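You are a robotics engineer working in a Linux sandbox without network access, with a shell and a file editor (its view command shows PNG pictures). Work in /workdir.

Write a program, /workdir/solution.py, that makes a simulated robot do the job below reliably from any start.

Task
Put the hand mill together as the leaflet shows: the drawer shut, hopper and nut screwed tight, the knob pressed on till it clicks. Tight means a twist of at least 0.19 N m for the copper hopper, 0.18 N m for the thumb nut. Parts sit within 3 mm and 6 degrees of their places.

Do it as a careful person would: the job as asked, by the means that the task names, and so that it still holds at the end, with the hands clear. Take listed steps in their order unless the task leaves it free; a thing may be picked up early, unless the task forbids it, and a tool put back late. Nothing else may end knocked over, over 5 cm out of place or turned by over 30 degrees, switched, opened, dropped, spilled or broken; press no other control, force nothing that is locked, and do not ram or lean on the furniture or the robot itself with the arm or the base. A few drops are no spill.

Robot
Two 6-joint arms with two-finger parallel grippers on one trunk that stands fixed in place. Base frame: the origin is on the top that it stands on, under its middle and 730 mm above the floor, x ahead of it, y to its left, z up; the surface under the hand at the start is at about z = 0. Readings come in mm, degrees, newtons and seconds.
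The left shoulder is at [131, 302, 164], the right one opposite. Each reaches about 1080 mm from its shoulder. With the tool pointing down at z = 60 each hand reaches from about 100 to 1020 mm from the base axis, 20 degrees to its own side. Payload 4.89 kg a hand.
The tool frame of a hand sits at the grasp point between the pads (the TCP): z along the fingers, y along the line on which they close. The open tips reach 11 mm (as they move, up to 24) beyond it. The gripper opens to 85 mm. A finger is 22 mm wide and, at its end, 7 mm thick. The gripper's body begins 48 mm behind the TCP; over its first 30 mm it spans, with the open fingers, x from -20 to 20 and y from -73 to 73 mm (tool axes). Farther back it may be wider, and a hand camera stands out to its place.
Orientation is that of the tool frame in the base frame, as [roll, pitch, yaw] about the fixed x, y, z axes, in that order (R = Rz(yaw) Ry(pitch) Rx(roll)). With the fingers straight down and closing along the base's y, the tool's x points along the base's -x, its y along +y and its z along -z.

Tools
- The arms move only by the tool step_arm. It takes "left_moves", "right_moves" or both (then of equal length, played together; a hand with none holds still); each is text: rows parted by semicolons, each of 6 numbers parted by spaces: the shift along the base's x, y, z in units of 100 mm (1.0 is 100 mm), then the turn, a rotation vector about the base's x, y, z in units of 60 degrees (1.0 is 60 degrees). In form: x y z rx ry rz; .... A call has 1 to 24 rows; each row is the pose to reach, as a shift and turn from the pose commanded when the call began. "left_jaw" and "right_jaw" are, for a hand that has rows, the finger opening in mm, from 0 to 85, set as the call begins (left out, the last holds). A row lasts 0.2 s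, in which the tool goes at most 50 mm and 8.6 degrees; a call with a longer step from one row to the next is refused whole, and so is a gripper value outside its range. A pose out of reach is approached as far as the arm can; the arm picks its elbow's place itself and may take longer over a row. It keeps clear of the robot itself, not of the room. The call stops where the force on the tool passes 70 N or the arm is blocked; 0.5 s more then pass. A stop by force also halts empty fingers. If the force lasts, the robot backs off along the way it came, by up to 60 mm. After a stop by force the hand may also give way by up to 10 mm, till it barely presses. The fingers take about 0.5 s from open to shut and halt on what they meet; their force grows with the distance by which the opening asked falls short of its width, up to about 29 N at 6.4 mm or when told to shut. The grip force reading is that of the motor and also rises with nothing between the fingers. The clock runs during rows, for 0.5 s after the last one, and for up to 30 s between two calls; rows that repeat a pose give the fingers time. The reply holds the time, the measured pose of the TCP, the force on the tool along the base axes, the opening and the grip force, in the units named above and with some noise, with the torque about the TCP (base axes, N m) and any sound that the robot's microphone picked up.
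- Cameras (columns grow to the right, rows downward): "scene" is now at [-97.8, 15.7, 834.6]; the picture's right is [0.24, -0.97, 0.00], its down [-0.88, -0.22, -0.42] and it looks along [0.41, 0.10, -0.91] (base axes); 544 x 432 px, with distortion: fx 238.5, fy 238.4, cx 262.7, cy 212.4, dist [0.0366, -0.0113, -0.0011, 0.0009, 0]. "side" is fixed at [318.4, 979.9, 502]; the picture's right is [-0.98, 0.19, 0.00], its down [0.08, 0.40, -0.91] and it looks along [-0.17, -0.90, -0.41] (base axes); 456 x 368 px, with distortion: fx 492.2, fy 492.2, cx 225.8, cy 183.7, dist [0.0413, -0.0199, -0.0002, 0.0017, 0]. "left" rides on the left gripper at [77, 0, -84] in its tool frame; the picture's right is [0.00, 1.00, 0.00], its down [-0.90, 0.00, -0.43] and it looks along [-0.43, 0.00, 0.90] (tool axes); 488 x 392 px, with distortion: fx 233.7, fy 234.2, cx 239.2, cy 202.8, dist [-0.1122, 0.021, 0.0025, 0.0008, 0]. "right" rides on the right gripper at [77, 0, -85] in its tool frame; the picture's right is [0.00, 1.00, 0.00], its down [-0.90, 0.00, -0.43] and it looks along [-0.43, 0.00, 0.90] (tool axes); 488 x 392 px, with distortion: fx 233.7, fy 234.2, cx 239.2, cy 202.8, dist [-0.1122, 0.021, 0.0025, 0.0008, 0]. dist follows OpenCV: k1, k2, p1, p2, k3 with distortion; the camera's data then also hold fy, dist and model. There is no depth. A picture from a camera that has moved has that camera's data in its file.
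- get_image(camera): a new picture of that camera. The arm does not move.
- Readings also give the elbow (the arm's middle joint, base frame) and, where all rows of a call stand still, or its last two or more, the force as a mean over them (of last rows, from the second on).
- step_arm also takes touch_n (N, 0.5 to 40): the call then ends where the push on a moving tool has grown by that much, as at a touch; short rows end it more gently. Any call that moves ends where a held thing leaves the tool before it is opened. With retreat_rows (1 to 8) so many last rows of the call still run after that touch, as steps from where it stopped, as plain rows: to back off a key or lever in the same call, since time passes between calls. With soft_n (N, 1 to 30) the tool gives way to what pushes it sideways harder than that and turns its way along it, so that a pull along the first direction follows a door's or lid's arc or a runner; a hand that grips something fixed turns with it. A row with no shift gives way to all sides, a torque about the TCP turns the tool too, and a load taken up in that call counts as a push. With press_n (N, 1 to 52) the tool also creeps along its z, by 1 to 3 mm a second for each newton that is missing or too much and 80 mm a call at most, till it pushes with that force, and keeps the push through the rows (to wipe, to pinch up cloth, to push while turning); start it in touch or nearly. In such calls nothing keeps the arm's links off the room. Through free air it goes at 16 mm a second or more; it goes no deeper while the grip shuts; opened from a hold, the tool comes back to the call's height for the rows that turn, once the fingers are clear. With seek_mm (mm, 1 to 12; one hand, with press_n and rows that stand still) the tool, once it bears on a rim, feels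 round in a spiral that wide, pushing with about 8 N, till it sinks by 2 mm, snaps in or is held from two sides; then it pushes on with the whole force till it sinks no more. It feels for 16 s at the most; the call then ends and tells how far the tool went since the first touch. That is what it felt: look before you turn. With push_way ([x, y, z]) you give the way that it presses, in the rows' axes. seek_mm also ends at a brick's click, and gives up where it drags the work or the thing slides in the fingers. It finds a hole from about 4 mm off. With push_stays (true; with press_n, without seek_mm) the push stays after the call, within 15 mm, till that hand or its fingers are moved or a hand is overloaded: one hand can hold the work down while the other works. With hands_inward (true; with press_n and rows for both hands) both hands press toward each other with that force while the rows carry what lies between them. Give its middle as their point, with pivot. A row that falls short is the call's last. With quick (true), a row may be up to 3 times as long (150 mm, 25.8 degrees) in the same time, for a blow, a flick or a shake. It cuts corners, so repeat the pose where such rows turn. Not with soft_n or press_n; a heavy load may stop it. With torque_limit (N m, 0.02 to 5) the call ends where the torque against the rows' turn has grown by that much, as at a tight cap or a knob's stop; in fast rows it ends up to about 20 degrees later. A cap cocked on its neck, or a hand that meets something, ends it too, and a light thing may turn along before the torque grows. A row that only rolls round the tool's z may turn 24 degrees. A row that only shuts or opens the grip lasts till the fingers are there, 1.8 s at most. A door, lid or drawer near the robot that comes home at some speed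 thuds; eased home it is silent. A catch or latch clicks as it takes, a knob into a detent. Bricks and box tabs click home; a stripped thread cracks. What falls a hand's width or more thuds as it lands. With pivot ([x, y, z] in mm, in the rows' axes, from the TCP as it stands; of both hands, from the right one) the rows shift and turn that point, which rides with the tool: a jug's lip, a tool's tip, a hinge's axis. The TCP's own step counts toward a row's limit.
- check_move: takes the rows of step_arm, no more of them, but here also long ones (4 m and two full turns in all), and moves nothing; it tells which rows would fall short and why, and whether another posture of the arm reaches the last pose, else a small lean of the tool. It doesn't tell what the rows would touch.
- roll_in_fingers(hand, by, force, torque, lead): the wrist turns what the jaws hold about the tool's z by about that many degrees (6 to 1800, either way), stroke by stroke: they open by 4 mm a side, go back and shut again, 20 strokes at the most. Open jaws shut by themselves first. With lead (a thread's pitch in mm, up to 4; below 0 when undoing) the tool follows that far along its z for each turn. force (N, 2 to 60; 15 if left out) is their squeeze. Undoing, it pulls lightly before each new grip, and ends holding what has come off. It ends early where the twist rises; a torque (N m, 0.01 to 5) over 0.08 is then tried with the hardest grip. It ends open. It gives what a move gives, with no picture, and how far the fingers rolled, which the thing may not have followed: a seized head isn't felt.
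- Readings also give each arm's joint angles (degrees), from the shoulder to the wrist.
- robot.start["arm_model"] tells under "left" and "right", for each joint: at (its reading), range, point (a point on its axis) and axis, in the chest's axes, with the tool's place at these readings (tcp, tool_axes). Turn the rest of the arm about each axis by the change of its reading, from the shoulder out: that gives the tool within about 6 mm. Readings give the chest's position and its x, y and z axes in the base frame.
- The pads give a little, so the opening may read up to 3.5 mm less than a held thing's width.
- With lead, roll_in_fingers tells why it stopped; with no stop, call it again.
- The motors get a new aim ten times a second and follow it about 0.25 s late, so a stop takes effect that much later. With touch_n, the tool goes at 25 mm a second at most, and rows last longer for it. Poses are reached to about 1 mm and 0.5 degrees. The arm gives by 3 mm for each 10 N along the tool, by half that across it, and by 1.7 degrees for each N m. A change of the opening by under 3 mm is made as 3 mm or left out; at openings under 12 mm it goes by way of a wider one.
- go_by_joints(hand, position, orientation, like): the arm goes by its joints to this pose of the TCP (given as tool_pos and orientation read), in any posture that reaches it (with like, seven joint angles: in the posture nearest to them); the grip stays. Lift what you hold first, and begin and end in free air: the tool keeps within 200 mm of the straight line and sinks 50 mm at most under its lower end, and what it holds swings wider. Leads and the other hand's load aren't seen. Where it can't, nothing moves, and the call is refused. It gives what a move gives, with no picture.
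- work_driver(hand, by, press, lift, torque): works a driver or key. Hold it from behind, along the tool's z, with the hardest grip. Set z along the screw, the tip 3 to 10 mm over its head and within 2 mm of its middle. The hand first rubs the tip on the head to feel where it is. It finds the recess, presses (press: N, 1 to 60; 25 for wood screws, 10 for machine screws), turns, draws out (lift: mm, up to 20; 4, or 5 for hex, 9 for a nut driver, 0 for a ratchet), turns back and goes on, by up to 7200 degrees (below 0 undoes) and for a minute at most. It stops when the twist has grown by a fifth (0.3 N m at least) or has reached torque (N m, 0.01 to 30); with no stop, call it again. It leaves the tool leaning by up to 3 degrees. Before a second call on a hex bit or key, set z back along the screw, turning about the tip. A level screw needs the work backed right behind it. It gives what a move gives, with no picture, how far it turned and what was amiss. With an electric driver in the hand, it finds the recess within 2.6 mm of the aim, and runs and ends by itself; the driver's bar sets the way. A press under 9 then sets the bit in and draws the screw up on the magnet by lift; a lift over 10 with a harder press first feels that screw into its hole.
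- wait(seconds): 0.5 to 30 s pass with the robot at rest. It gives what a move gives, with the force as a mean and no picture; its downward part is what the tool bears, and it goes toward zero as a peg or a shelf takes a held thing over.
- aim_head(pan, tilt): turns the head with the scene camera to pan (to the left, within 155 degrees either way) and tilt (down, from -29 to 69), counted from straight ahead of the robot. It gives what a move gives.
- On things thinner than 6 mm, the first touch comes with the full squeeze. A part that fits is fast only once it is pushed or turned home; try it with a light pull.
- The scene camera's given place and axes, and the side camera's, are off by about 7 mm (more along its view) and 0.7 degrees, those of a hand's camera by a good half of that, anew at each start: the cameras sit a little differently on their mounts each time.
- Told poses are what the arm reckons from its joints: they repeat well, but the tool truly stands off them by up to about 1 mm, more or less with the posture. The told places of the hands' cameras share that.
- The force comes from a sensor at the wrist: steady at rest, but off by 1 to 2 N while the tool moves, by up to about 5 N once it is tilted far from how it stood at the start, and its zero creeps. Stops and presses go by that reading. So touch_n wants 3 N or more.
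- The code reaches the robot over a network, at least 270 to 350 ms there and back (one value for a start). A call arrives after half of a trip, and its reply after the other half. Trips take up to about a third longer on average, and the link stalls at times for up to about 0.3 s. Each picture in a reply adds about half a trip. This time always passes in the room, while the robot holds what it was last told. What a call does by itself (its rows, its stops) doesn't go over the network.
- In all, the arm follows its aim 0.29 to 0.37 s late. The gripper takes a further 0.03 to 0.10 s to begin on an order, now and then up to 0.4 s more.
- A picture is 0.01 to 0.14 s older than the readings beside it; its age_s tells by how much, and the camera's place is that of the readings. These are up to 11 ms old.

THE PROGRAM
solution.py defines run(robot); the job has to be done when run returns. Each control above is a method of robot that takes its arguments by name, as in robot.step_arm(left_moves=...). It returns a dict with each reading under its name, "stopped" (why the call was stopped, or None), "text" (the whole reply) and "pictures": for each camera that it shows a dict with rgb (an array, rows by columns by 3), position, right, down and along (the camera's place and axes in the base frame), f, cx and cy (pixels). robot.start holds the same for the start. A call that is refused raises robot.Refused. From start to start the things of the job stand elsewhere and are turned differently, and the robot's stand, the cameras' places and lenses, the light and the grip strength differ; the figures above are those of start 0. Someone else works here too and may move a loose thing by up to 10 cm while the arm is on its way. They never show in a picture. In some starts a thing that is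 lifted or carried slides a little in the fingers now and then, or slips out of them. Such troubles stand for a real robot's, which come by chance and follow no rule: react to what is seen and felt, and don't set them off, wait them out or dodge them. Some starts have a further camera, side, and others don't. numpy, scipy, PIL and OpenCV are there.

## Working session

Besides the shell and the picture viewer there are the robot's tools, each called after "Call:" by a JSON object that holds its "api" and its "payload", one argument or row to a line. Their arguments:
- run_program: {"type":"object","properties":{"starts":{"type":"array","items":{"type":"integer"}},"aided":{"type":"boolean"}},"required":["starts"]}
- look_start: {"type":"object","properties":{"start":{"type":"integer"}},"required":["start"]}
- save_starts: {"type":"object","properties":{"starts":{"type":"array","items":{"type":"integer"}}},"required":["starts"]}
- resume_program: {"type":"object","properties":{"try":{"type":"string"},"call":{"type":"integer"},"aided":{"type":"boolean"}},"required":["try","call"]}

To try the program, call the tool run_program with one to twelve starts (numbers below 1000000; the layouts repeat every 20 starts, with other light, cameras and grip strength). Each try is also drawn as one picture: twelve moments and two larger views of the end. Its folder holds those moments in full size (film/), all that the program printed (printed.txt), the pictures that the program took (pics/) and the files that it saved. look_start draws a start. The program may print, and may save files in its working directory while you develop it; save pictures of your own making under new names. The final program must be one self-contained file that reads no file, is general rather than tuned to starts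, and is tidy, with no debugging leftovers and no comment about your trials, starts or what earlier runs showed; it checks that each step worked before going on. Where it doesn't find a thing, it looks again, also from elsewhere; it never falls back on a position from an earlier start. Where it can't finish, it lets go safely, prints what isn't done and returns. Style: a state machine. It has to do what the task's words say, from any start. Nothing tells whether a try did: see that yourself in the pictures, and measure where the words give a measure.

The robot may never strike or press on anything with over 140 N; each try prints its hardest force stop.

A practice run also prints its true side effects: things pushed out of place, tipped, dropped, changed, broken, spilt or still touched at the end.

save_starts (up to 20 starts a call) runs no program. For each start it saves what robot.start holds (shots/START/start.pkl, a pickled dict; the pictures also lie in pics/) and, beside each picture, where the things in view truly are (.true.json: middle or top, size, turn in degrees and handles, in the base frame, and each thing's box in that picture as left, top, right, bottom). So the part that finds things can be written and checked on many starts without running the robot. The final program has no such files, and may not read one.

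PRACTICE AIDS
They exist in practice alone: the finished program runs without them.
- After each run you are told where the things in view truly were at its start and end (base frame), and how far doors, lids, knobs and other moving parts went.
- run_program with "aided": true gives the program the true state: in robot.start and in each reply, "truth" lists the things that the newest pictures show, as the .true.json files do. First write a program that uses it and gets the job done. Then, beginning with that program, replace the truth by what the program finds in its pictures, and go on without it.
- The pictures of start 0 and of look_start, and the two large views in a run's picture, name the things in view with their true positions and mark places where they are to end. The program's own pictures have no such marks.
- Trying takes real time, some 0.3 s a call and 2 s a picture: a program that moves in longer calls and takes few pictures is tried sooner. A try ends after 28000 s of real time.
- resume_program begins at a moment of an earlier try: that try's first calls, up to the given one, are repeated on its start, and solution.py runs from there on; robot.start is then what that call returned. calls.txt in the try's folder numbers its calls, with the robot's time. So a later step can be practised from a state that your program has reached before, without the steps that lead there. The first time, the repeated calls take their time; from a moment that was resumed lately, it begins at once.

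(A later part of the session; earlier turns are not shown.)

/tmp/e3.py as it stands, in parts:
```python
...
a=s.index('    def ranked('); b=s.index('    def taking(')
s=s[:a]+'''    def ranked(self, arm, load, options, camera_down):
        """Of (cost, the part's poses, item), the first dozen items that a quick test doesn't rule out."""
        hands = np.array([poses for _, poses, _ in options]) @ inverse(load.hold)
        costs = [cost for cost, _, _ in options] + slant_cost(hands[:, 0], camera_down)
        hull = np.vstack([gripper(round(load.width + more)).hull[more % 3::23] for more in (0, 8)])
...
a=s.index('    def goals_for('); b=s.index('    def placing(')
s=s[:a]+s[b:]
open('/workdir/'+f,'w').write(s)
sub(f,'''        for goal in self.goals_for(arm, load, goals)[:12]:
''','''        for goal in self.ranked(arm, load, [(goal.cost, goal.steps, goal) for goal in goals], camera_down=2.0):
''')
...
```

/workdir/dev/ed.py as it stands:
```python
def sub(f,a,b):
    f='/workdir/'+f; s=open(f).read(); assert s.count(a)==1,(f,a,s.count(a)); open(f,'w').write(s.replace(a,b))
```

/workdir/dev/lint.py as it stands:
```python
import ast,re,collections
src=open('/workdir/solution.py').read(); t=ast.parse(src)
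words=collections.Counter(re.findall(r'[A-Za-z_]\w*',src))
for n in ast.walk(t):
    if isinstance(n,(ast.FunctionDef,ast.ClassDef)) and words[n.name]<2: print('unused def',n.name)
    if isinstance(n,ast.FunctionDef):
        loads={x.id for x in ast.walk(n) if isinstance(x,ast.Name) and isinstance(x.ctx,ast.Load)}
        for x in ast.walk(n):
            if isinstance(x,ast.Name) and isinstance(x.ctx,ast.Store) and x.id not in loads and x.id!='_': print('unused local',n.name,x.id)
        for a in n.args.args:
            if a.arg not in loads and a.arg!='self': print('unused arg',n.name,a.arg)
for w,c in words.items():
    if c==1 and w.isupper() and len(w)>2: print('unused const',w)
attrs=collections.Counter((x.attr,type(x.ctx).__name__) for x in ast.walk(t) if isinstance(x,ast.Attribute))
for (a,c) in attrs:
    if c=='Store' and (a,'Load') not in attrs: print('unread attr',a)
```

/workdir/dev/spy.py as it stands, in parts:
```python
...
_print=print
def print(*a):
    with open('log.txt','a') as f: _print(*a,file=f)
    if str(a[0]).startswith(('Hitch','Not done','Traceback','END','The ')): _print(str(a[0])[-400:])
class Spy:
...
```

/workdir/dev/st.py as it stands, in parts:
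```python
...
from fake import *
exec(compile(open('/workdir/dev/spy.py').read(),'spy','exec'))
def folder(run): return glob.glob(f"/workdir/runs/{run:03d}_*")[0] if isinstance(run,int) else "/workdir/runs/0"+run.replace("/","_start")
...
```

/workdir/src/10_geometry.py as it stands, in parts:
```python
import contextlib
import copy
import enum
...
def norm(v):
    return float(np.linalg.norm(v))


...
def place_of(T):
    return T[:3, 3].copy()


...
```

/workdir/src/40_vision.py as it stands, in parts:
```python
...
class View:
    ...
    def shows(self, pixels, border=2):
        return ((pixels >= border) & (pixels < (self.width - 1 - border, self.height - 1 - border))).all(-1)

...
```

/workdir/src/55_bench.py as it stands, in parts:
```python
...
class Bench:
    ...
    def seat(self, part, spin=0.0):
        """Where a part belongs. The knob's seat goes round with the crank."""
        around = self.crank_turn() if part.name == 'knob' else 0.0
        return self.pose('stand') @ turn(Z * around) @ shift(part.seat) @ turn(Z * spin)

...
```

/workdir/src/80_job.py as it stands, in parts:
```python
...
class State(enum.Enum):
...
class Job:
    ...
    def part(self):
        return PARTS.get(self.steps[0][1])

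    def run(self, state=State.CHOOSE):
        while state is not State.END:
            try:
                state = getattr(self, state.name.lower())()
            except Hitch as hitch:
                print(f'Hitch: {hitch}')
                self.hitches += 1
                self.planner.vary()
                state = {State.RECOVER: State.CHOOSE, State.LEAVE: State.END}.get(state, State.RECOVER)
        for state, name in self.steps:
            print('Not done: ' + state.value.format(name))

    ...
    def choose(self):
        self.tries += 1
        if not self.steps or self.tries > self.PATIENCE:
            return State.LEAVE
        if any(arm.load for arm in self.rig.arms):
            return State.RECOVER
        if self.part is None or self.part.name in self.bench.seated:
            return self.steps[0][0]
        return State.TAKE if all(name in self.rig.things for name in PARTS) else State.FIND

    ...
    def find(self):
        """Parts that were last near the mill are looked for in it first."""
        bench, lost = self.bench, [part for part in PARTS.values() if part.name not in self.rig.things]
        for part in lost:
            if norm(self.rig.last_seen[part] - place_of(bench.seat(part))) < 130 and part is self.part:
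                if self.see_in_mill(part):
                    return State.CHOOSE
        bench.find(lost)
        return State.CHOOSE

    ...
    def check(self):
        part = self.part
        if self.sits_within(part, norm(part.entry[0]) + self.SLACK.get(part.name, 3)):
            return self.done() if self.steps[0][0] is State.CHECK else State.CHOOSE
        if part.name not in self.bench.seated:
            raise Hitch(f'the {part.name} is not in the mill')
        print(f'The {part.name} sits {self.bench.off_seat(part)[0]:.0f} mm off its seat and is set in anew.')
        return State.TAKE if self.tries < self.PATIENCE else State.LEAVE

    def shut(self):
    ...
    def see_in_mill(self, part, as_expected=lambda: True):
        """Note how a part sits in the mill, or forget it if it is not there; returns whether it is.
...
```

```bash
cd /workdir/dev; cat > /tmp/e.py <<'E'
from ed import sub
sub('src/10_geometry.py','import contextlib\n','''"""Puts the hand mill together as its leaflet shows.

The hands' cameras find the stand and the parts by laying models of them over the pictures. A planner
picks for each part a hand and a grip that serve both where it lies and at its seat; if there is none,
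the part, or what is in its way, is first set down elsewhere. Fits are felt, and each step is checked
by sight, twist or sound. The state machine that leads through the job is at the end of the file.
"""

import contextlib
''')
sub('src/80_job.py','''            except Hitch as hitch:
                print(f'Hitch: {hitch}')
''','''            except (Hitch, LookupError, ValueError, cv2.error) as hitch:
                print(f'Hitch: {hitch}' if isinstance(hitch, Hitch) else f'Hitch in the reckoning: {hitch!r}')
''')
sub('src/80_job.py','''        for part in lost:
            if norm(self.rig.last_seen[part] - place_of(bench.seat(part))) < 130 and part is self.part:
                if self.see_in_mill(part):
                    return State.CHOOSE
''','''        for part in lost:
            due = part is self.part or (State.CHECK, part.name) not in self.steps
            if due and norm(self.rig.last_seen[part] - place_of(bench.seat(part))) < 130 and self.see_in_mill(part):
                return State.CHOOSE
''')
sub('src/80_job.py','''        return State.TAKE if self.tries < self.PATIENCE else State.LEAVE
''','''        self.tries += 1
        return State.TAKE if self.tries < self.PATIENCE else State.LEAVE
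''')
sub('dev/spy.py','''def print(*a):
''','''def print(*a):
    if str(a[0]).startswith('Hitch in the'): a=(a[0]+_tb.format_exc(),)
''')
E
python3 - < /tmp/e.py; cd ..; ./go
```

```text
(no output)
```

Call:
{"api": "run_program", "payload": {
  "starts": [57,54,53,60,61,62,65,66,67,68,55,72],
  "aided": true
}}

```text
start 57: the program ran to its end; ended at 576 s after 207 calls; force stops 0; side effects: none; picture: runs/048_start57/film.png
truly, at the start (base frame, mm): hand mill stand middle [389.0, -30.0, 50.0], turned -7.0 degrees; spice drawer middle [303.0, 139.0, 30.0], turned -92.0 degrees; cone spindle middle [220.0, -69.0, 67.0], turned 8.0 degrees; grinding ring middle [242.0, 20.0, 24.0], turned 27.0 degrees; hopper lid middle [415.0, -165.0, 21.0], turned -92.0 degrees; setting collar middle [324.0, -295.0, 17.0], turned 100.0 degrees; mill crank middle [334.0, -185.0, 23.0], turned -92.0 degrees; mill brush middle [275.0, -278.0, 51.0], turned -92.0 degrees; copper hopper middle [404.0, 112.0, 42.0], turned -4.0 degrees; thumb nut middle [462.0, -248.0, 21.0], turned 95.0 degrees; crank knob middle [263.0, -234.0, 28.0], turned 9.0 degrees; hand mill leaflet middle [607.0, -224.0, 133.0], turned -89.0 degrees; lunch jar leaflet middle [627.0, 220.0, 133.0], turned -90.0 degrees; blue board middle [346.0, -13.0, 6.0], turned -92.0 degrees
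truly, at the end (base frame, mm): hand mill stand middle [389.0, -30.0, 50.0], turned -7.0 degrees; spice drawer middle [303.0, 139.0, 30.0], turned -92.0 degrees; cone spindle middle [220.0, -69.0, 67.0], turned 8.0 degrees; grinding ring middle [242.0, 20.0, 24.0], turned 27.0 degrees; hopper lid middle [415.0, -165.0, 21.0], turned -92.0 degrees; setting collar middle [324.0, -295.0, 17.0], turned 100.0 degrees; mill crank middle [334.0, -185.0, 23.0], turned -92.0 degrees; mill brush middle [275.0, -278.0, 51.0], turned -92.0 degrees; copper hopper middle [404.0, 112.0, 42.0], turned -4.0 degrees; thumb nut middle [462.0, -248.0, 21.0], turned 95.0 degrees; crank knob middle [263.0, -234.0, 28.0], turned 9.0 degrees; hand mill leaflet middle [607.0, -224.0, 133.0], turned -89.0 degrees; lunch jar leaflet middle [627.0, 220.0, 133.0], turned -90.0 degrees
^^
  File "solution.py", line 2709, in g
    print(f"      #{s.n} {name} {h} {({a:b for a,b in k.items() if 'moves' not in a and a!='hand'})} at {o[h+'_tool_pos']} F {o[h+'_force']}: {str(o['stopped'])[:70]} | {' / '.join(extra)[:300]}")
                                                                                                         ~^^^^^^^^^^^^^^^
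KeyError: 'right_tool_pos'

~~^^^^^^^^^^^^^
  File "solution.py", line 2709, in g
    print(f"      #{s.n} {name} {h} {({a:b for a,b in k.items() if 'moves' not in a and a!='hand'})} at {o[h+'_tool_pos']} F {o[h+'_force']}: {str(o['stopped'])[:70]} | {' / '.join(extra)[:300]}")
                                                                                                         ~^^^^^^^^^^^^^^^
KeyError: 'right_tool_pos'

~~^^^^^^^^^^^^^
  File "solution.py", line 2709, in g
    print(f"      #{s.n} {name} {h} {({a:b for a,b in k.items() if 'moves' not in a and a!='hand'})} at {o[h+'_tool_pos']} F {o[h+'_force']}: {str(o['stopped'])[:70]} | {' / '.join(extra)[:300]}")
                                                                                                         ~^^^^^^^^^^^^^^^
KeyError: 'right_tool_pos'

~~^^^^^^^^^^^^^
  File "solution.py", line 2709, in g
    print(f"      #{s.n} {name} {h} {({a:b for a,b in k.items() if 'moves' not in a and a!='hand'})} at {o[h+'_tool_pos']} F {o[h+'_force']}: {str(o['stopped'])[:70]} | {' / '.join(extra)[:300]}")
                                                                                                         ~^^^^^^^^^^^^^^^
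KeyError: 'right_tool_pos'

~~^^^^^^^^^^^^^
  File "solution.py", line 2709, in g
    print(f"      #{s.n} {name} {h} {({a:b for a,b in k.items() if 'moves' not in a and a!='hand'})} at {o[h+'_tool_pos']} F {o[h+'_force']}: {str(o['stopped'])[:70]} | {' / '.join(extra)[:300]}")
                                                                                                         ~^^^^^^^^^^^^^^^
KeyError: 'right_tool_pos'

Not done: put the drawer in
Not done: shut the drawer
Not done: put the spindle in
Not done: put the ring in
Not done: put the hopper in
Not done: screw the hopper tight
Not done: put the lid in
Not done: put the collar in
Not done: put the crank in
Not done: put the nut in
Not done: screw the nut tight on the held crank
Not done: turn the crank to its place
Not done: put the knob in
Not done: press the knob on till it clicks
Not done: put the brush in
Not done: look the mill over
END #207 t 575 cpu 89

start 54: the program ran to its end; ended at 573 s after 199 calls; force stops 0; side effects: none; picture: runs/048_start54/film.png
truly, at the start (base frame, mm): hand mill stand middle [250.0, -50.0, 50.0], turned -90.0 degrees; spice drawer middle [200.0, 123.0, 30.0], turned 126.0 degrees; cone spindle middle [44.0, -67.0, 10.0], turned 88.0 degrees; grinding ring middle [326.0, 186.0, 24.0], turned -45.0 degrees; hopper lid middle [262.0, -264.0, 21.0], turned -4.0 degrees; setting collar middle [268.0, -365.0, 14.0], turned -167.0 degrees; mill crank middle [397.0, -197.0, 11.0], turned -88.0 degrees; mill brush middle [190.0, -318.0, 51.0], turned -90.0 degrees; copper hopper middle [316.0, 103.0, 42.0], turned -180.0 degrees; thumb nut middle [111.0, -180.0, 15.0], turned 29.0 degrees; crank knob middle [379.0, -310.0, 28.0], turned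 37.0 degrees; hand mill leaflet middle [522.0, -296.0, 133.0], turned -92.0 degrees; lunch jar leaflet middle [527.0, 170.0, 133.0], turned -90.0 degrees
truly, at the end (base frame, mm): hand mill stand middle [250.0, -50.0, 50.0], turned -90.0 degrees; spice drawer middle [200.0, 123.0, 30.0], turned 126.0 degrees; cone spindle middle [44.0, -67.0, 10.0], turned 88.0 degrees; grinding ring middle [326.0, 186.0, 24.0], turned -45.0 degrees; hopper lid middle [262.0, -264.0, 21.0], turned -4.0 degrees; setting collar middle [268.0, -365.0, 14.0], turned -167.0 degrees; mill crank middle [397.0, -197.0, 11.0], turned -88.0 degrees; mill brush middle [190.0, -318.0, 51.0], turned -90.0 degrees; copper hopper middle [316.0, 103.0, 42.0], turned -180.0 degrees; thumb nut middle [111.0, -180.0, 15.0], turned 29.0 degrees; crank knob middle [379.0, -310.0, 28.0], turned 37.0 degrees; hand mill leaflet middle [522.0, -296.0, 133.0], turned -92.0 degrees; lunch jar leaflet middle [527.0, 170.0, 133.0], turned -90.0 degrees
^^
  File "solution.py", line 2709, in g
    print(f"      #{s.n} {name} {h} {({a:b for a,b in k.items() if 'moves' not in a and a!='hand'})} at {o[h+'_tool_pos']} F {o[h+'_force']}: {str(o['stopped'])[:70]} | {' / '.join(extra)[:300]}")
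                                                                                                         ~^^^^^^^^^^^^^^^
KeyError: 'left_tool_pos'

~~~^^^^^^^^^^^^^
  File "solution.py", line 2709, in g
    print(f"      #{s.n} {name} {h} {({a:b for a,b in k.items() if 'moves' not in a and a!='hand'})} at {o[h+'_tool_pos']} F {o[h+'_force']}: {str(o['stopped'])[:70]} | {' / '.join(extra)[:300]}")
                                                                                                         ~^^^^^^^^^^^^^^^
KeyError: 'left_tool_pos'

~~~^^^^^^^^^^^^^
  File "solution.py", line 2709, in g
    print(f"      #{s.n} {name} {h} {({a:b for a,b in k.items() if 'moves' not in a and a!='hand'})} at {o[h+'_tool_pos']} F {o[h+'_force']}: {str(o['stopped'])[:70]} | {' / '.join(extra)[:300]}")
                                                                                                         ~^^^^^^^^^^^^^^^
KeyError: 'left_tool_pos'

~~~^^^^^^^^^^^^^
  File "solution.py", line 2709, in g
    print(f"      #{s.n} {name} {h} {({a:b for a,b in k.items() if 'moves' not in a and a!='hand'})} at {o[h+'_tool_pos']} F {o[h+'_force']}: {str(o['stopped'])[:70]} | {' / '.join(extra)[:300]}")
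                                                                                                         ~^^^^^^^^^^^^^^^
KeyError: 'left_tool_pos'

~~~^^^^^^^^^^^^^
  File "solution.py", line 2709, in g
    print(f"      #{s.n} {name} {h} {({a:b for a,b in k.items() if 'moves' not in a and a!='hand'})} at {o[h+'_tool_pos']} F {o[h+'_force']}: {str(o['stopped'])[:70]} | {' / '.join(extra)[:300]}")
                                                                                                         ~^^^^^^^^^^^^^^^
KeyError: 'left_tool_pos'

Not done: put the drawer in
Not done: shut the drawer
Not done: put the spindle in
Not done: put the ring in
Not done: put the hopper in
Not done: screw the hopper tight
Not done: put the lid in
Not done: put the collar in
Not done: put the crank in
Not done: put the nut in
Not done: screw the nut tight on the held crank
Not done: turn the crank to its place
Not done: put the knob in
Not done: press the knob on till it clicks
Not done: put the brush in
Not done: look the mill over
END #199 t 573 cpu 129

start 53: the program ran to its end; ended at 624 s after 212 calls; force stops 0; side effects: none; picture: runs/048_start53/film.png
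truly, at the start (base frame, mm): hand mill stand middle [300.0, -50.0, 50.0], turned -90.0 degrees; spice drawer middle [252.0, 100.0, 30.0], turned -90.0 degrees; cone spindle middle [418.0, 337.0, 10.0], turned 11.0 degrees; grinding ring middle [323.0, 230.0, 24.0], turned 140.0 degrees; hopper lid middle [376.0, -225.0, 21.0], turned -65.0 degrees; setting collar middle [299.0, -309.0, 17.0], turned 59.0 degrees; mill crank middle [416.0, -106.0, 23.0], turned -96.0 degrees; mill brush middle [240.0, -318.0, 51.0], turned -90.0 degrees; copper hopper middle [400.0, 113.0, 42.0], turned -5.0 degrees; thumb nut middle [156.0, -372.0, 9.0], turned -140.0 degrees; crank knob middle [422.0, -352.0, 28.0], turned -154.0 degrees; hand mill leaflet middle [581.0, -312.0, 133.0], turned -91.0 degrees; lunch jar leaflet middle [577.0, 170.0, 133.0], turned -90.0 degrees; blue board middle [300.0, -50.0, 6.0], turned -90.0 degrees
truly, at the end (base frame, mm): hand mill stand middle [300.0, -50.0, 50.0], turned -90.0 degrees; spice drawer middle [252.0, 100.0, 30.0], turned -90.0 degrees; cone spindle middle [418.0, 337.0, 10.0], turned 11.0 degrees; grinding ring middle [323.0, 230.0, 24.0], turned 140.0 degrees; hopper lid middle [376.0, -225.0, 21.0], turned -65.0 degrees; setting collar middle [299.0, -309.0, 17.0], turned 59.0 degrees; mill crank middle [416.0, -106.0, 23.0], turned -96.0 degrees; mill brush middle [240.0, -318.0, 51.0], turned -90.0 degrees; copper hopper middle [400.0, 113.0, 42.0], turned -5.0 degrees; thumb nut middle [156.0, -372.0, 9.0], turned -140.0 degrees; crank knob middle [422.0, -352.0, 28.0], turned -154.0 degrees; hand mill leaflet middle [581.0, -312.0, 133.0], turned -91.0 degrees; lunch jar leaflet middle [577.0, 170.0, 133.0],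 turned -90.0 degrees
^^
  File "solution.py", line 2709, in g
    print(f"      #{s.n} {name} {h} {({a:b for a,b in k.items() if 'moves' not in a and a!='hand'})} at {o[h+'_tool_pos']} F {o[h+'_force']}: {str(o['stopped'])[:70]} | {' / '.join(extra)[:300]}")
                                                                                                         ~^^^^^^^^^^^^^^^
KeyError: 'left_tool_pos'

~~~^^^^^^^^^^^^^
  File "solution.py", line 2709, in g
    print(f"      #{s.n} {name} {h} {({a:b for a,b in k.items() if 'moves' not in a and a!='hand'})} at {o[h+'_tool_pos']} F {o[h+'_force']}: {str(o['stopped'])[:70]} | {' / '.join(extra)[:300]}")
                                                                                                         ~^^^^^^^^^^^^^^^
KeyError: 'left_tool_pos'

~~~^^^^^^^^^^^^^
  File "solution.py", line 2709, in g
    print(f"      #{s.n} {name} {h} {({a:b for a,b in k.items() if 'moves' not in a and a!='hand'})} at {o[h+'_tool_pos']} F {o[h+'_force']}: {str(o['stopped'])[:70]} | {' / '.join(extra)[:300]}")
                                                                                                         ~^^^^^^^^^^^^^^^
KeyError: 'left_tool_pos'

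~~~^^^^^^^^^^^^^
  File "solution.py", line 2709, in g
    print(f"      #{s.n} {name} {h} {({a:b for a,b in k.items() if 'moves' not in a and a!='hand'})} at {o[h+'_tool_pos']} F {o[h+'_force']}: {str(o['stopped'])[:70]} | {' / '.join(extra)[:300]}")
                                                                                                         ~^^^^^^^^^^^^^^^
KeyError: 'left_tool_pos'

~~~^^^^^^^^^^^^^
  File "solution.py", line 2709, in g
    print(f"      #{s.n} {name} {h} {({a:b for a,b in k.items() if 'moves' not in a and a!='hand'})} at {o[h+'_tool_pos']} F {o[h+'_force']}: {str(o['stopped'])[:70]} | {' / '.join(extra)[:300]}")
                                                                                                         ~^^^^^^^^^^^^^^^
KeyError: 'left_tool_pos'

Not done: put the drawer in
Not done: shut the drawer
Not done: put the spindle in
Not done: put the ring in
Not done: put the hopper in
Not done: screw the hopper tight
Not done: put the lid in
Not done: put the collar in
Not done: put the crank in
Not done: put the nut in
Not done: screw the nut tight on the held crank
Not done: turn the crank to its place
Not done: put the knob in
Not done: press the knob on till it clicks
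Not done: put the brush in
Not done: look the mill over
END #212 t 624 cpu 131

start 60: the program ran to its end; ended at 565 s after 198 calls; force stops 0; side effects: none; picture: runs/048_start60/film.png
truly, at the start (base frame, mm): hand mill stand middle [297.0, 102.0, 50.0], turned -91.0 degrees; spice drawer middle [250.0, 253.0, 30.0], turned -91.0 degrees; cone spindle middle [197.0, 369.0, 67.0], turned -167.0 degrees; grinding ring middle [258.0, 422.0, 21.0], turned 0.0 degrees; hopper lid middle [309.0, -52.0, 21.0], turned 80.0 degrees; setting collar middle [426.0, -210.0, 13.0], turned -171.0 degrees; mill crank middle [447.0, 159.0, 11.0], turned -90.0 degrees; mill brush middle [234.0, -165.0, 51.0], turned -91.0 degrees; copper hopper middle [400.0, 292.0, 42.0], turned 33.0 degrees; thumb nut middle [278.0, -161.0, 21.0], turned 9.0 degrees; crank knob middle [139.0, -170.0, 14.0], turned -102.0 degrees; hand mill leaflet middle [577.0, -120.0, 133.0], turned -90.0 degrees; lunch jar leaflet middle [577.0, 320.0, 133.0], turned -90.0 degrees; blue board middle [297.0, 102.0, 6.0], turned -91.0 degrees
truly, at the end (base frame, mm): hand mill stand middle [297.0, 102.0, 50.0], turned -91.0 degrees; spice drawer middle [250.0, 253.0, 30.0], turned -91.0 degrees; cone spindle middle [197.0, 369.0, 67.0], turned -167.0 degrees; grinding ring middle [258.0, 422.0, 21.0], turned 0.0 degrees; hopper lid middle [309.0, -52.0, 21.0], turned 80.0 degrees; setting collar middle [426.0, -210.0, 13.0], turned -171.0 degrees; mill crank middle [447.0, 159.0, 11.0], turned -90.0 degrees; mill brush middle [234.0, -165.0, 51.0], turned -91.0 degrees; copper hopper middle [400.0, 292.0, 42.0], turned 33.0 degrees; thumb nut middle [278.0, -161.0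, 21.0], turned 9.0 degrees; crank knob middle [139.0, -170.0, 14.0], turned -102.0 degrees; lunch jar leaflet middle [577.0, 320.0, 133.0], turned -90.0 degrees; hand mill leaflet middle [577.0, -120.0, 133.0], turned -90.0 degrees
^^
  File "solution.py", line 2709, in g
    print(f"      #{s.n} {name} {h} {({a:b for a,b in k.items() if 'moves' not in a and a!='hand'})} at {o[h+'_tool_pos']} F {o[h+'_force']}: {str(o['stopped'])[:70]} | {' / '.join(extra)[:300]}")
                                                                                                         ~^^^^^^^^^^^^^^^
KeyError: 'left_tool_pos'

~~~^^^^^^^^^^^^^
  File "solution.py", line 2709, in g
    print(f"      #{s.n} {name} {h} {({a:b for a,b in k.items() if 'moves' not in a and a!='hand'})} at {o[h+'_tool_pos']} F {o[h+'_force']}: {str(o['stopped'])[:70]} | {' / '.join(extra)[:300]}")
                                                                                                         ~^^^^^^^^^^^^^^^
KeyError: 'left_tool_pos'

~~~^^^^^^^^^^^^^
  File "solution.py", line 2709, in g
    print(f"      #{s.n} {name} {h} {({a:b for a,b in k.items() if 'moves' not in a and a!='hand'})} at {o[h+'_tool_pos']} F {o[h+'_force']}: {str(o['stopped'])[:70]} | {' / '.join(extra)[:300]}")
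                                                                                                         ~^^^^^^^^^^^^^^^
KeyError: 'left_tool_pos'

~~~^^^^^^^^^^^^^
  File "solution.py", line 2709, in g
    print(f"      #{s.n} {name} {h} {({a:b for a,b in k.items() if 'moves' not in a and a!='hand'})} at {o[h+'_tool_pos']} F {o[h+'_force']}: {str(o['stopped'])[:70]} | {' / '.join(extra)[:300]}")
                                                                                                         ~^^^^^^^^^^^^^^^
KeyError: 'left_tool_pos'

~~~^^^^^^^^^^^^^
  File "solution.py", line 2709, in g
    print(f"      #{s.n} {name} {h} {({a:b for a,b in k.items() if 'moves' not in a and a!='hand'})} at {o[h+'_tool_pos']} F {o[h+'_force']}: {str(o['stopped'])[:70]} | {' / '.join(extra)[:300]}")
                                                                                                         ~^^^^^^^^^^^^^^^
KeyError: 'left_tool_pos'

Not done: put the drawer in
Not done: shut the drawer
Not done: put the spindle in
Not done: put the ring in
Not done: put the hopper in
Not done: screw the hopper tight
Not done: put the lid in
Not done: put the collar in
Not done: put the crank in
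Not done: put the nut in
Not done: screw the nut tight on the held crank
Not done: turn the crank to its place
Not done: put the knob in
Not done: press the knob on till it clicks
Not done: put the brush in
Not done: look the mill over
END #198 t 565 cpu 117

start 61: the program ran to its end; ended at 609 s after 207 calls; force stops 0; side effects: none; picture: runs/048_start61/film.png
truly, at the start (base frame, mm): hand mill stand middle [350.0, -50.0, 50.0], turned -90.0 degrees; spice drawer middle [302.0, 100.0, 30.0], turned -90.0 degrees; cone spindle middle [357.0, 346.0, 10.0], turned 172.0 degrees; grinding ring middle [424.0, 240.0, 24.0], turned 11.0 degrees; hopper lid middle [477.0, -227.0, 21.0], turned 20.0 degrees; setting collar middle [341.0, -365.0, 14.0], turned -48.0 degrees; mill crank middle [350.0, -192.0, 23.0], turned -54.0 degrees; mill brush middle [290.0, -318.0, 51.0], turned -90.0 degrees; copper hopper middle [430.0, 100.0, 42.0], turned -90.0 degrees; thumb nut middle [448.0, -348.0, 21.0], turned -36.0 degrees; crank knob middle [199.0, -282.0, 13.0], turned 127.0 degrees; hand mill leaflet middle [627.0, -270.0, 133.0], turned -90.0 degrees; lunch jar leaflet middle [627.0, 170.0, 133.0], turned -90.0 degrees; blue board middle [350.0, -50.0, 6.0], turned -90.0 degrees
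truly, at the end (base frame, mm): hand mill stand middle [350.0, -50.0, 50.0], turned -90.0 degrees; spice drawer middle [302.0, 100.0, 30.0], turned -90.0 degrees; cone spindle middle [357.0, 346.0, 10.0], turned 172.0 degrees; grinding ring middle [424.0, 240.0, 24.0], turned 11.0 degrees; hopper lid middle [477.0, -227.0, 21.0], turned 20.0 degrees; setting collar middle [341.0, -365.0, 14.0], turned -48.0 degrees; mill crank middle [350.0, -192.0, 23.0], turned -54.0 degrees; mill brush middle [290.0, -318.0, 51.0], turned -90.0 degrees; copper hopper middle [430.0, 100.0, 42.0], turned -90.0 degrees; thumb nut middle [448.0, -348.0, 21.0], turned -36.0 degrees; crank knob middle [199.0, -282.0, 13.0], turned 127.0 degrees; hand mill leaflet middle [627.0, -270.0, 133.0], turned -90.0 degrees; lunch jar leaflet middle [627.0, 170.0, 133.0], turned -90.0 degrees
^^
  File "solution.py", line 2709, in g
    print(f"      #{s.n} {name} {h} {({a:b for a,b in k.items() if 'moves' not in a and a!='hand'})} at {o[h+'_tool_pos']} F {o[h+'_force']}: {str(o['stopped'])[:70]} | {' / '.join(extra)[:300]}")
                                                                                                         ~^^^^^^^^^^^^^^^
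KeyError: 'left_tool_pos'

~~~^^^^^^^^^^^^^
  File "solution.py", line 2709, in g
    print(f"      #{s.n} {name} {h} {({a:b for a,b in k.items() if 'moves' not in a and a!='hand'})} at {o[h+'_tool_pos']} F {o[h+'_force']}: {str(o['stopped'])[:70]} | {' / '.join(extra)[:300]}")
                                                                                                         ~^^^^^^^^^^^^^^^
KeyError: 'left_tool_pos'

~~~^^^^^^^^^^^^^
  File "solution.py", line 2709, in g
    print(f"      #{s.n} {name} {h} {({a:b for a,b in k.items() if 'moves' not in a and a!='hand'})} at {o[h+'_tool_pos']} F {o[h+'_force']}: {str(o['stopped'])[:70]} | {' / '.join(extra)[:300]}")
                                                                                                         ~^^^^^^^^^^^^^^^
KeyError: 'left_tool_pos'

~~~^^^^^^^^^^^^^
  File "solution.py", line 2709, in g
    print(f"      #{s.n} {name} {h} {({a:b for a,b in k.items() if 'moves' not in a and a!='hand'})} at {o[h+'_tool_pos']} F {o[h+'_force']}: {str(o['stopped'])[:70]} | {' / '.join(extra)[:300]}")
                                                                                                         ~^^^^^^^^^^^^^^^
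KeyError: 'left_tool_pos'

~~~^^^^^^^^^^^^^
  File "solution.py", line 2709, in g
    print(f"      #{s.n} {name} {h} {({a:b for a,b in k.items() if 'moves' not in a and a!='hand'})} at {o[h+'_tool_pos']} F {o[h+'_force']}: {str(o['stopped'])[:70]} | {' / '.join(extra)[:300]}")
                                                                                                         ~^^^^^^^^^^^^^^^
KeyError: 'left_tool_pos'

Not done: put the drawer in
Not done: shut the drawer
Not done: put the spindle in
Not done: put the ring in
Not done: put the hopper in
Not done: screw the hopper tight
Not done: put the lid in
Not done: put the collar in
Not done: put the crank in
Not done: put the nut in
Not done: screw the nut tight on the held crank
Not done: turn the crank to its place
Not done: put the knob in
Not done: press the knob on till it clicks
Not done: put the brush in
Not done: look the mill over
END #207 t 609 cpu 125

start 62: the program ran to its end; ended at 529 s after 186 calls; force stops 0; side effects: none; picture: runs/048_start62/film.png
truly, at the start (base frame, mm): hand mill stand middle [350.0, -50.0, 50.0], turned -90.0 degrees; spice drawer middle [297.0, 126.0, 30.0], turned 125.0 degrees; cone spindle middle [396.0, 338.0, 10.0], turned 1.0 degrees; grinding ring middle [443.0, 185.0, 24.0], turned -115.0 degrees; hopper lid middle [488.0, -209.0, 18.0], turned -83.0 degrees; setting collar middle [226.0, -74.0, 17.0], turned -146.0 degrees; mill crank middle [306.0, -215.0, 23.0], turned -96.0 degrees; mill brush middle [290.0, -318.0, 51.0], turned -90.0 degrees; copper hopper middle [426.0, 86.0, 42.0], turned 19.0 degrees; thumb nut middle [390.0, -335.0, 21.0], turned -112.0 degrees; crank knob middle [498.0, -338.0, 13.0], turned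 -87.0 degrees; lunch jar leaflet middle [627.0, 170.0, 133.0], turned -90.0 degrees; hand mill leaflet middle [627.0, -270.0, 133.0], turned -90.0 degrees; blue board middle [350.0, -50.0, 6.0], turned -90.0 degrees
truly, at the end (base frame, mm): hand mill stand middle [350.0, -50.0, 50.0], turned -90.0 degrees; spice drawer middle [297.0, 126.0, 30.0], turned 125.0 degrees; cone spindle middle [396.0, 338.0, 10.0], turned 1.0 degrees; grinding ring middle [443.0, 185.0, 24.0], turned -115.0 degrees; hopper lid middle [488.0, -209.0, 18.0], turned -83.0 degrees; setting collar middle [226.0, -74.0, 17.0], turned -146.0 degrees; mill crank middle [306.0, -215.0, 23.0], turned -96.0 degrees; mill brush middle [290.0, -318.0, 51.0], turned -90.0 degrees; copper hopper middle [426.0, 86.0, 42.0], turned 19.0 degrees; thumb nut middle [390.0, -335.0, 21.0], turned -112.0 degrees; crank knob middle [498.0, -338.0, 13.0], turned -87.0 degrees; hand mill leaflet middle [627.0, -270.0, 133.0], turned -90.0 degrees; lunch jar leaflet middle [627.0, 170.0, 133.0], turned -90.0 degrees
^
  File "solution.py", line 2709, in g
    print(f"      #{s.n} {name} {h} {({a:b for a,b in k.items() if 'moves' not in a and a!='hand'})} at {o[h+'_tool_pos']} F {o[h+'_force']}: {str(o['stopped'])[:70]} | {' / '.join(extra)[:300]}")
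                                                                                                         ~^^^^^^^^^^^^^^^
KeyError: 'right_tool_pos'

~~^^^^^^^^^^^^^
  File "solution.py", line 2709, in g
    print(f"      #{s.n} {name} {h} {({a:b for a,b in k.items() if 'moves' not in a and a!='hand'})} at {o[h+'_tool_pos']} F {o[h+'_force']}: {str(o['stopped'])[:70]} | {' / '.join(extra)[:300]}")
                                                                                                         ~^^^^^^^^^^^^^^^
KeyError: 'right_tool_pos'

~~^^^^^^^^^^^^^
  File "solution.py", line 2709, in g
    print(f"      #{s.n} {name} {h} {({a:b for a,b in k.items() if 'moves' not in a and a!='hand'})} at {o[h+'_tool_pos']} F {o[h+'_force']}: {str(o['stopped'])[:70]} | {' / '.join(extra)[:300]}")
                                                                                                         ~^^^^^^^^^^^^^^^
KeyError: 'right_tool_pos'

~~^^^^^^^^^^^^^
  File "solution.py", line 2709, in g
    print(f"      #{s.n} {name} {h} {({a:b for a,b in k.items() if 'moves' not in a and a!='hand'})} at {o[h+'_tool_pos']} F {o[h+'_force']}: {str(o['stopped'])[:70]} | {' / '.join(extra)[:300]}")
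                                                                                                         ~^^^^^^^^^^^^^^^
KeyError: 'right_tool_pos'

~~~^^^^^^^^^^^^^
  File "solution.py", line 2709, in g
    print(f"      #{s.n} {name} {h} {({a:b for a,b in k.items() if 'moves' not in a and a!='hand'})} at {o[h+'_tool_pos']} F {o[h+'_force']}: {str(o['stopped'])[:70]} | {' / '.join(extra)[:300]}")
                                                                                                         ~^^^^^^^^^^^^^^^
KeyError: 'left_tool_pos'

Not done: put the drawer in
Not done: shut the drawer
Not done: put the spindle in
Not done: put the ring in
Not done: put the hopper in
Not done: screw the hopper tight
Not done: put the lid in
Not done: put the collar in
Not done: put the crank in
Not done: put the nut in
Not done: screw the nut tight on the held crank
Not done: turn the crank to its place
Not done: put the knob in
Not done: press the knob on till it clicks
Not done: put the brush in
Not done: look the mill over
END #186 t 529 cpu 111

start 65: the simulator could not run this start; take another

start 66: the program ran to its end; ended at 513 s after 184 calls; force stops 0; side effects: none; picture: runs/048_start66/film.png
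truly, at the start (base frame, mm): hand mill stand middle [350.0, 50.0, 50.0], turned -90.0 degrees; spice drawer middle [302.0, 200.0, 30.0], turned -90.0 degrees; cone spindle middle [435.0, 353.0, 67.0], turned 124.0 degrees; grinding ring middle [297.0, 303.0, 24.0], turned -161.0 degrees; hopper lid middle [458.0, -123.0, 21.0], turned -114.0 degrees; setting collar middle [366.0, -252.0, 17.0], turned -35.0 degrees; mill crank middle [345.0, -123.0, 23.0], turned -90.0 degrees; mill brush middle [290.0, -218.0, 51.0], turned -90.0 degrees; copper hopper middle [423.0, 266.0, 42.0], turned -130.0 degrees; thumb nut middle [518.0, -222.0, 9.0], turned -129.0 degrees; crank knob middle [206.0, -58.0, 16.0], turned 91.0 degrees; hand mill leaflet middle [627.0, -170.0, 133.0], turned -90.0 degrees; lunch jar leaflet middle [627.0, 270.0, 133.0], turned -90.0 degrees; blue board middle [350.0, 50.0, 6.0], turned -90.0 degrees
truly, at the end (base frame, mm): hand mill stand middle [350.0, 50.0, 50.0], turned -90.0 degrees; spice drawer middle [302.0, 200.0, 30.0], turned -90.0 degrees; cone spindle middle [435.0, 353.0, 67.0], turned 124.0 degrees; grinding ring middle [297.0, 303.0, 24.0], turned -161.0 degrees; hopper lid middle [458.0, -123.0, 21.0], turned -114.0 degrees; setting collar middle [366.0, -252.0, 17.0], turned -35.0 degrees; mill crank middle [345.0, -123.0, 23.0], turned -90.0 degrees; mill brush middle [290.0, -218.0, 51.0], turned -90.0 degrees; copper hopper middle [423.0, 266.0, 42.0], turned -130.0 degrees; thumb nut middle [518.0, -222.0, 9.0], turned -129.0 degrees; crank knob middle [206.0, -58.0, 16.0], turned 91.0 degrees; lunch jar leaflet middle [627.0, 270.0, 133.0], turned -90.0 degrees; hand mill leaflet middle [627.0, -170.0, 133.0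], turned -90.0 degrees
^^^
  File "solution.py", line 2709, in g
    print(f"      #{s.n} {name} {h} {({a:b for a,b in k.items() if 'moves' not in a and a!='hand'})} at {o[h+'_tool_pos']} F {o[h+'_force']}: {str(o['stopped'])[:70]} | {' / '.join(extra)[:300]}")
                                                                                                         ~^^^^^^^^^^^^^^^
KeyError: 'left_tool_pos'

~~~^^^^^^^^^^^^^
  File "solution.py", line 2709, in g
    print(f"      #{s.n} {name} {h} {({a:b for a,b in k.items() if 'moves' not in a and a!='hand'})} at {o[h+'_tool_pos']} F {o[h+'_force']}: {str(o['stopped'])[:70]} | {' / '.join(extra)[:300]}")
                                                                                                         ~^^^^^^^^^^^^^^^
KeyError: 'left_tool_pos'

~~~^^^^^^^^^^^^^
  File "solution.py", line 2709, in g
    print(f"      #{s.n} {name} {h} {({a:b for a,b in k.items() if 'moves' not in a and a!='hand'})} at {o[h+'_tool_pos']} F {o[h+'_force']}: {str(o['stopped'])[:70]} | {' / '.join(extra)[:300]}")
                                                                                                         ~^^^^^^^^^^^^^^^
KeyError: 'left_tool_pos'

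~~~^^^^^^^^^^^^^
  File "solution.py", line 2709, in g
    print(f"      #{s.n} {name} {h} {({a:b for a,b in k.items() if 'moves' not in a and a!='hand'})} at {o[h+'_tool_pos']} F {o[h+'_force']}: {str(o['stopped'])[:70]} | {' / '.join(extra)[:300]}")
                                                                                                         ~^^^^^^^^^^^^^^^
KeyError: 'left_tool_pos'

~~~^^^^^^^^^^^^^
  File "solution.py", line 2709, in g
    print(f"      #{s.n} {name} {h} {({a:b for a,b in k.items() if 'moves' not in a and a!='hand'})} at {o[h+'_tool_pos']} F {o[h+'_force']}: {str(o['stopped'])[:70]} | {' / '.join(extra)[:300]}")
                                                                                                         ~^^^^^^^^^^^^^^^
KeyError: 'left_tool_pos'

Not done: put the drawer in
Not done: shut the drawer
Not done: put the spindle in
Not done: put the ring in
Not done: put the hopper in
Not done: screw the hopper tight
Not done: put the lid in
Not done: put the collar in
Not done: put the crank in
Not done: put the nut in
Not done: screw the nut tight on the held crank
Not done: turn the crank to its place
Not done: put the knob in
Not done: press the knob on till it clicks
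Not done: put the brush in
Not done: look the mill over
END #184 t 513 cpu 94

start 67: the program ran to its end; ended at 440 s after 172 calls; force stops 0; side effects: none; picture: runs/048_start67/film.png
truly, at the start (base frame, mm): hand mill stand middle [250.0, 53.0, 50.0], turned -91.0 degrees; spice drawer middle [219.0, 221.0, 30.0], turned 86.0 degrees; cone spindle middle [170.0, 350.0, 67.0], turned 54.0 degrees; grinding ring middle [271.0, 309.0, 24.0], turned -8.0 degrees; hopper lid middle [315.0, -104.0, 21.0], turned -167.0 degrees; setting collar middle [111.0, -128.0, 14.0], turned 62.0 degrees; mill crank middle [241.0, -120.0, 23.0], turned -91.0 degrees; mill brush middle [185.0, -213.0, 51.0], turned -91.0 degrees; copper hopper middle [337.0, 234.0, 42.0], turned -97.0 degrees; thumb nut middle [115.0, -242.0, 21.0], turned 139.0 degrees; crank knob middle [131.0, 62.0, 28.0], turned 24.0 degrees; lunch jar leaflet middle [527.0, 270.0, 133.0], turned -90.0 degrees; hand mill leaflet middle [514.0, -189.0, 133.0], turned -86.0 degrees; blue board middle [250.0, 53.0, 6.0], turned -91.0 degrees
truly, at the end (base frame, mm): hand mill stand middle [250.0, 53.0, 50.0], turned -91.0 degrees; spice drawer middle [219.0, 221.0, 30.0], turned 86.0 degrees; cone spindle middle [170.0, 350.0, 67.0], turned 54.0 degrees; grinding ring middle [271.0, 309.0, 24.0], turned -8.0 degrees; hopper lid middle [315.0, -104.0, 21.0], turned -167.0 degrees; setting collar middle [111.0, -128.0, 14.0], turned 62.0 degrees; mill crank middle [241.0, -120.0, 23.0], turned -91.0 degrees; mill brush middle [185.0, -213.0, 51.0], turned -91.0 degrees; copper hopper middle [337.0, 234.0, 42.0], turned -97.0 degrees; thumb nut middle [115.0, -242.0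, 21.0], turned 139.0 degrees; crank knob middle [131.0, 62.0, 28.0], turned 24.0 degrees; lunch jar leaflet middle [527.0, 270.0, 133.0], turned -90.0 degrees; hand mill leaflet middle [514.0, -189.0, 133.0], turned -86.0 degrees
^^^
  File "solution.py", line 2709, in g
    print(f"      #{s.n} {name} {h} {({a:b for a,b in k.items() if 'moves' not in a and a!='hand'})} at {o[h+'_tool_pos']} F {o[h+'_force']}: {str(o['stopped'])[:70]} | {' / '.join(extra)[:300]}")
                                                                                                         ~^^^^^^^^^^^^^^^
KeyError: 'left_tool_pos'

~~~^^^^^^^^^^^^^
  File "solution.py", line 2709, in g
    print(f"      #{s.n} {name} {h} {({a:b for a,b in k.items() if 'moves' not in a and a!='hand'})} at {o[h+'_tool_pos']} F {o[h+'_force']}: {str(o['stopped'])[:70]} | {' / '.join(extra)[:300]}")
                                                                                                         ~^^^^^^^^^^^^^^^
KeyError: 'left_tool_pos'

~~~^^^^^^^^^^^^^
  File "solution.py", line 2709, in g
    print(f"      #{s.n} {name} {h} {({a:b for a,b in k.items() if 'moves' not in a and a!='hand'})} at {o[h+'_tool_pos']} F {o[h+'_force']}: {str(o['stopped'])[:70]} | {' / '.join(extra)[:300]}")
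                                                                                                         ~^^^^^^^^^^^^^^^
KeyError: 'left_tool_pos'

~~~^^^^^^^^^^^^^
  File "solution.py", line 2709, in g
    print(f"      #{s.n} {name} {h} {({a:b for a,b in k.items() if 'moves' not in a and a!='hand'})} at {o[h+'_tool_pos']} F {o[h+'_force']}: {str(o['stopped'])[:70]} | {' / '.join(extra)[:300]}")
                                                                                                         ~^^^^^^^^^^^^^^^
KeyError: 'left_tool_pos'

~~~^^^^^^^^^^^^^
  File "solution.py", line 2709, in g
    print(f"      #{s.n} {name} {h} {({a:b for a,b in k.items() if 'moves' not in a and a!='hand'})} at {o[h+'_tool_pos']} F {o[h+'_force']}: {str(o['stopped'])[:70]} | {' / '.join(extra)[:300]}")
                                                                                                         ~^^^^^^^^^^^^^^^
KeyError: 'left_tool_pos'

Not done: put the drawer in
Not done: shut the drawer
Not done: put the spindle in
Not done: put the ring in
Not done: put the hopper in
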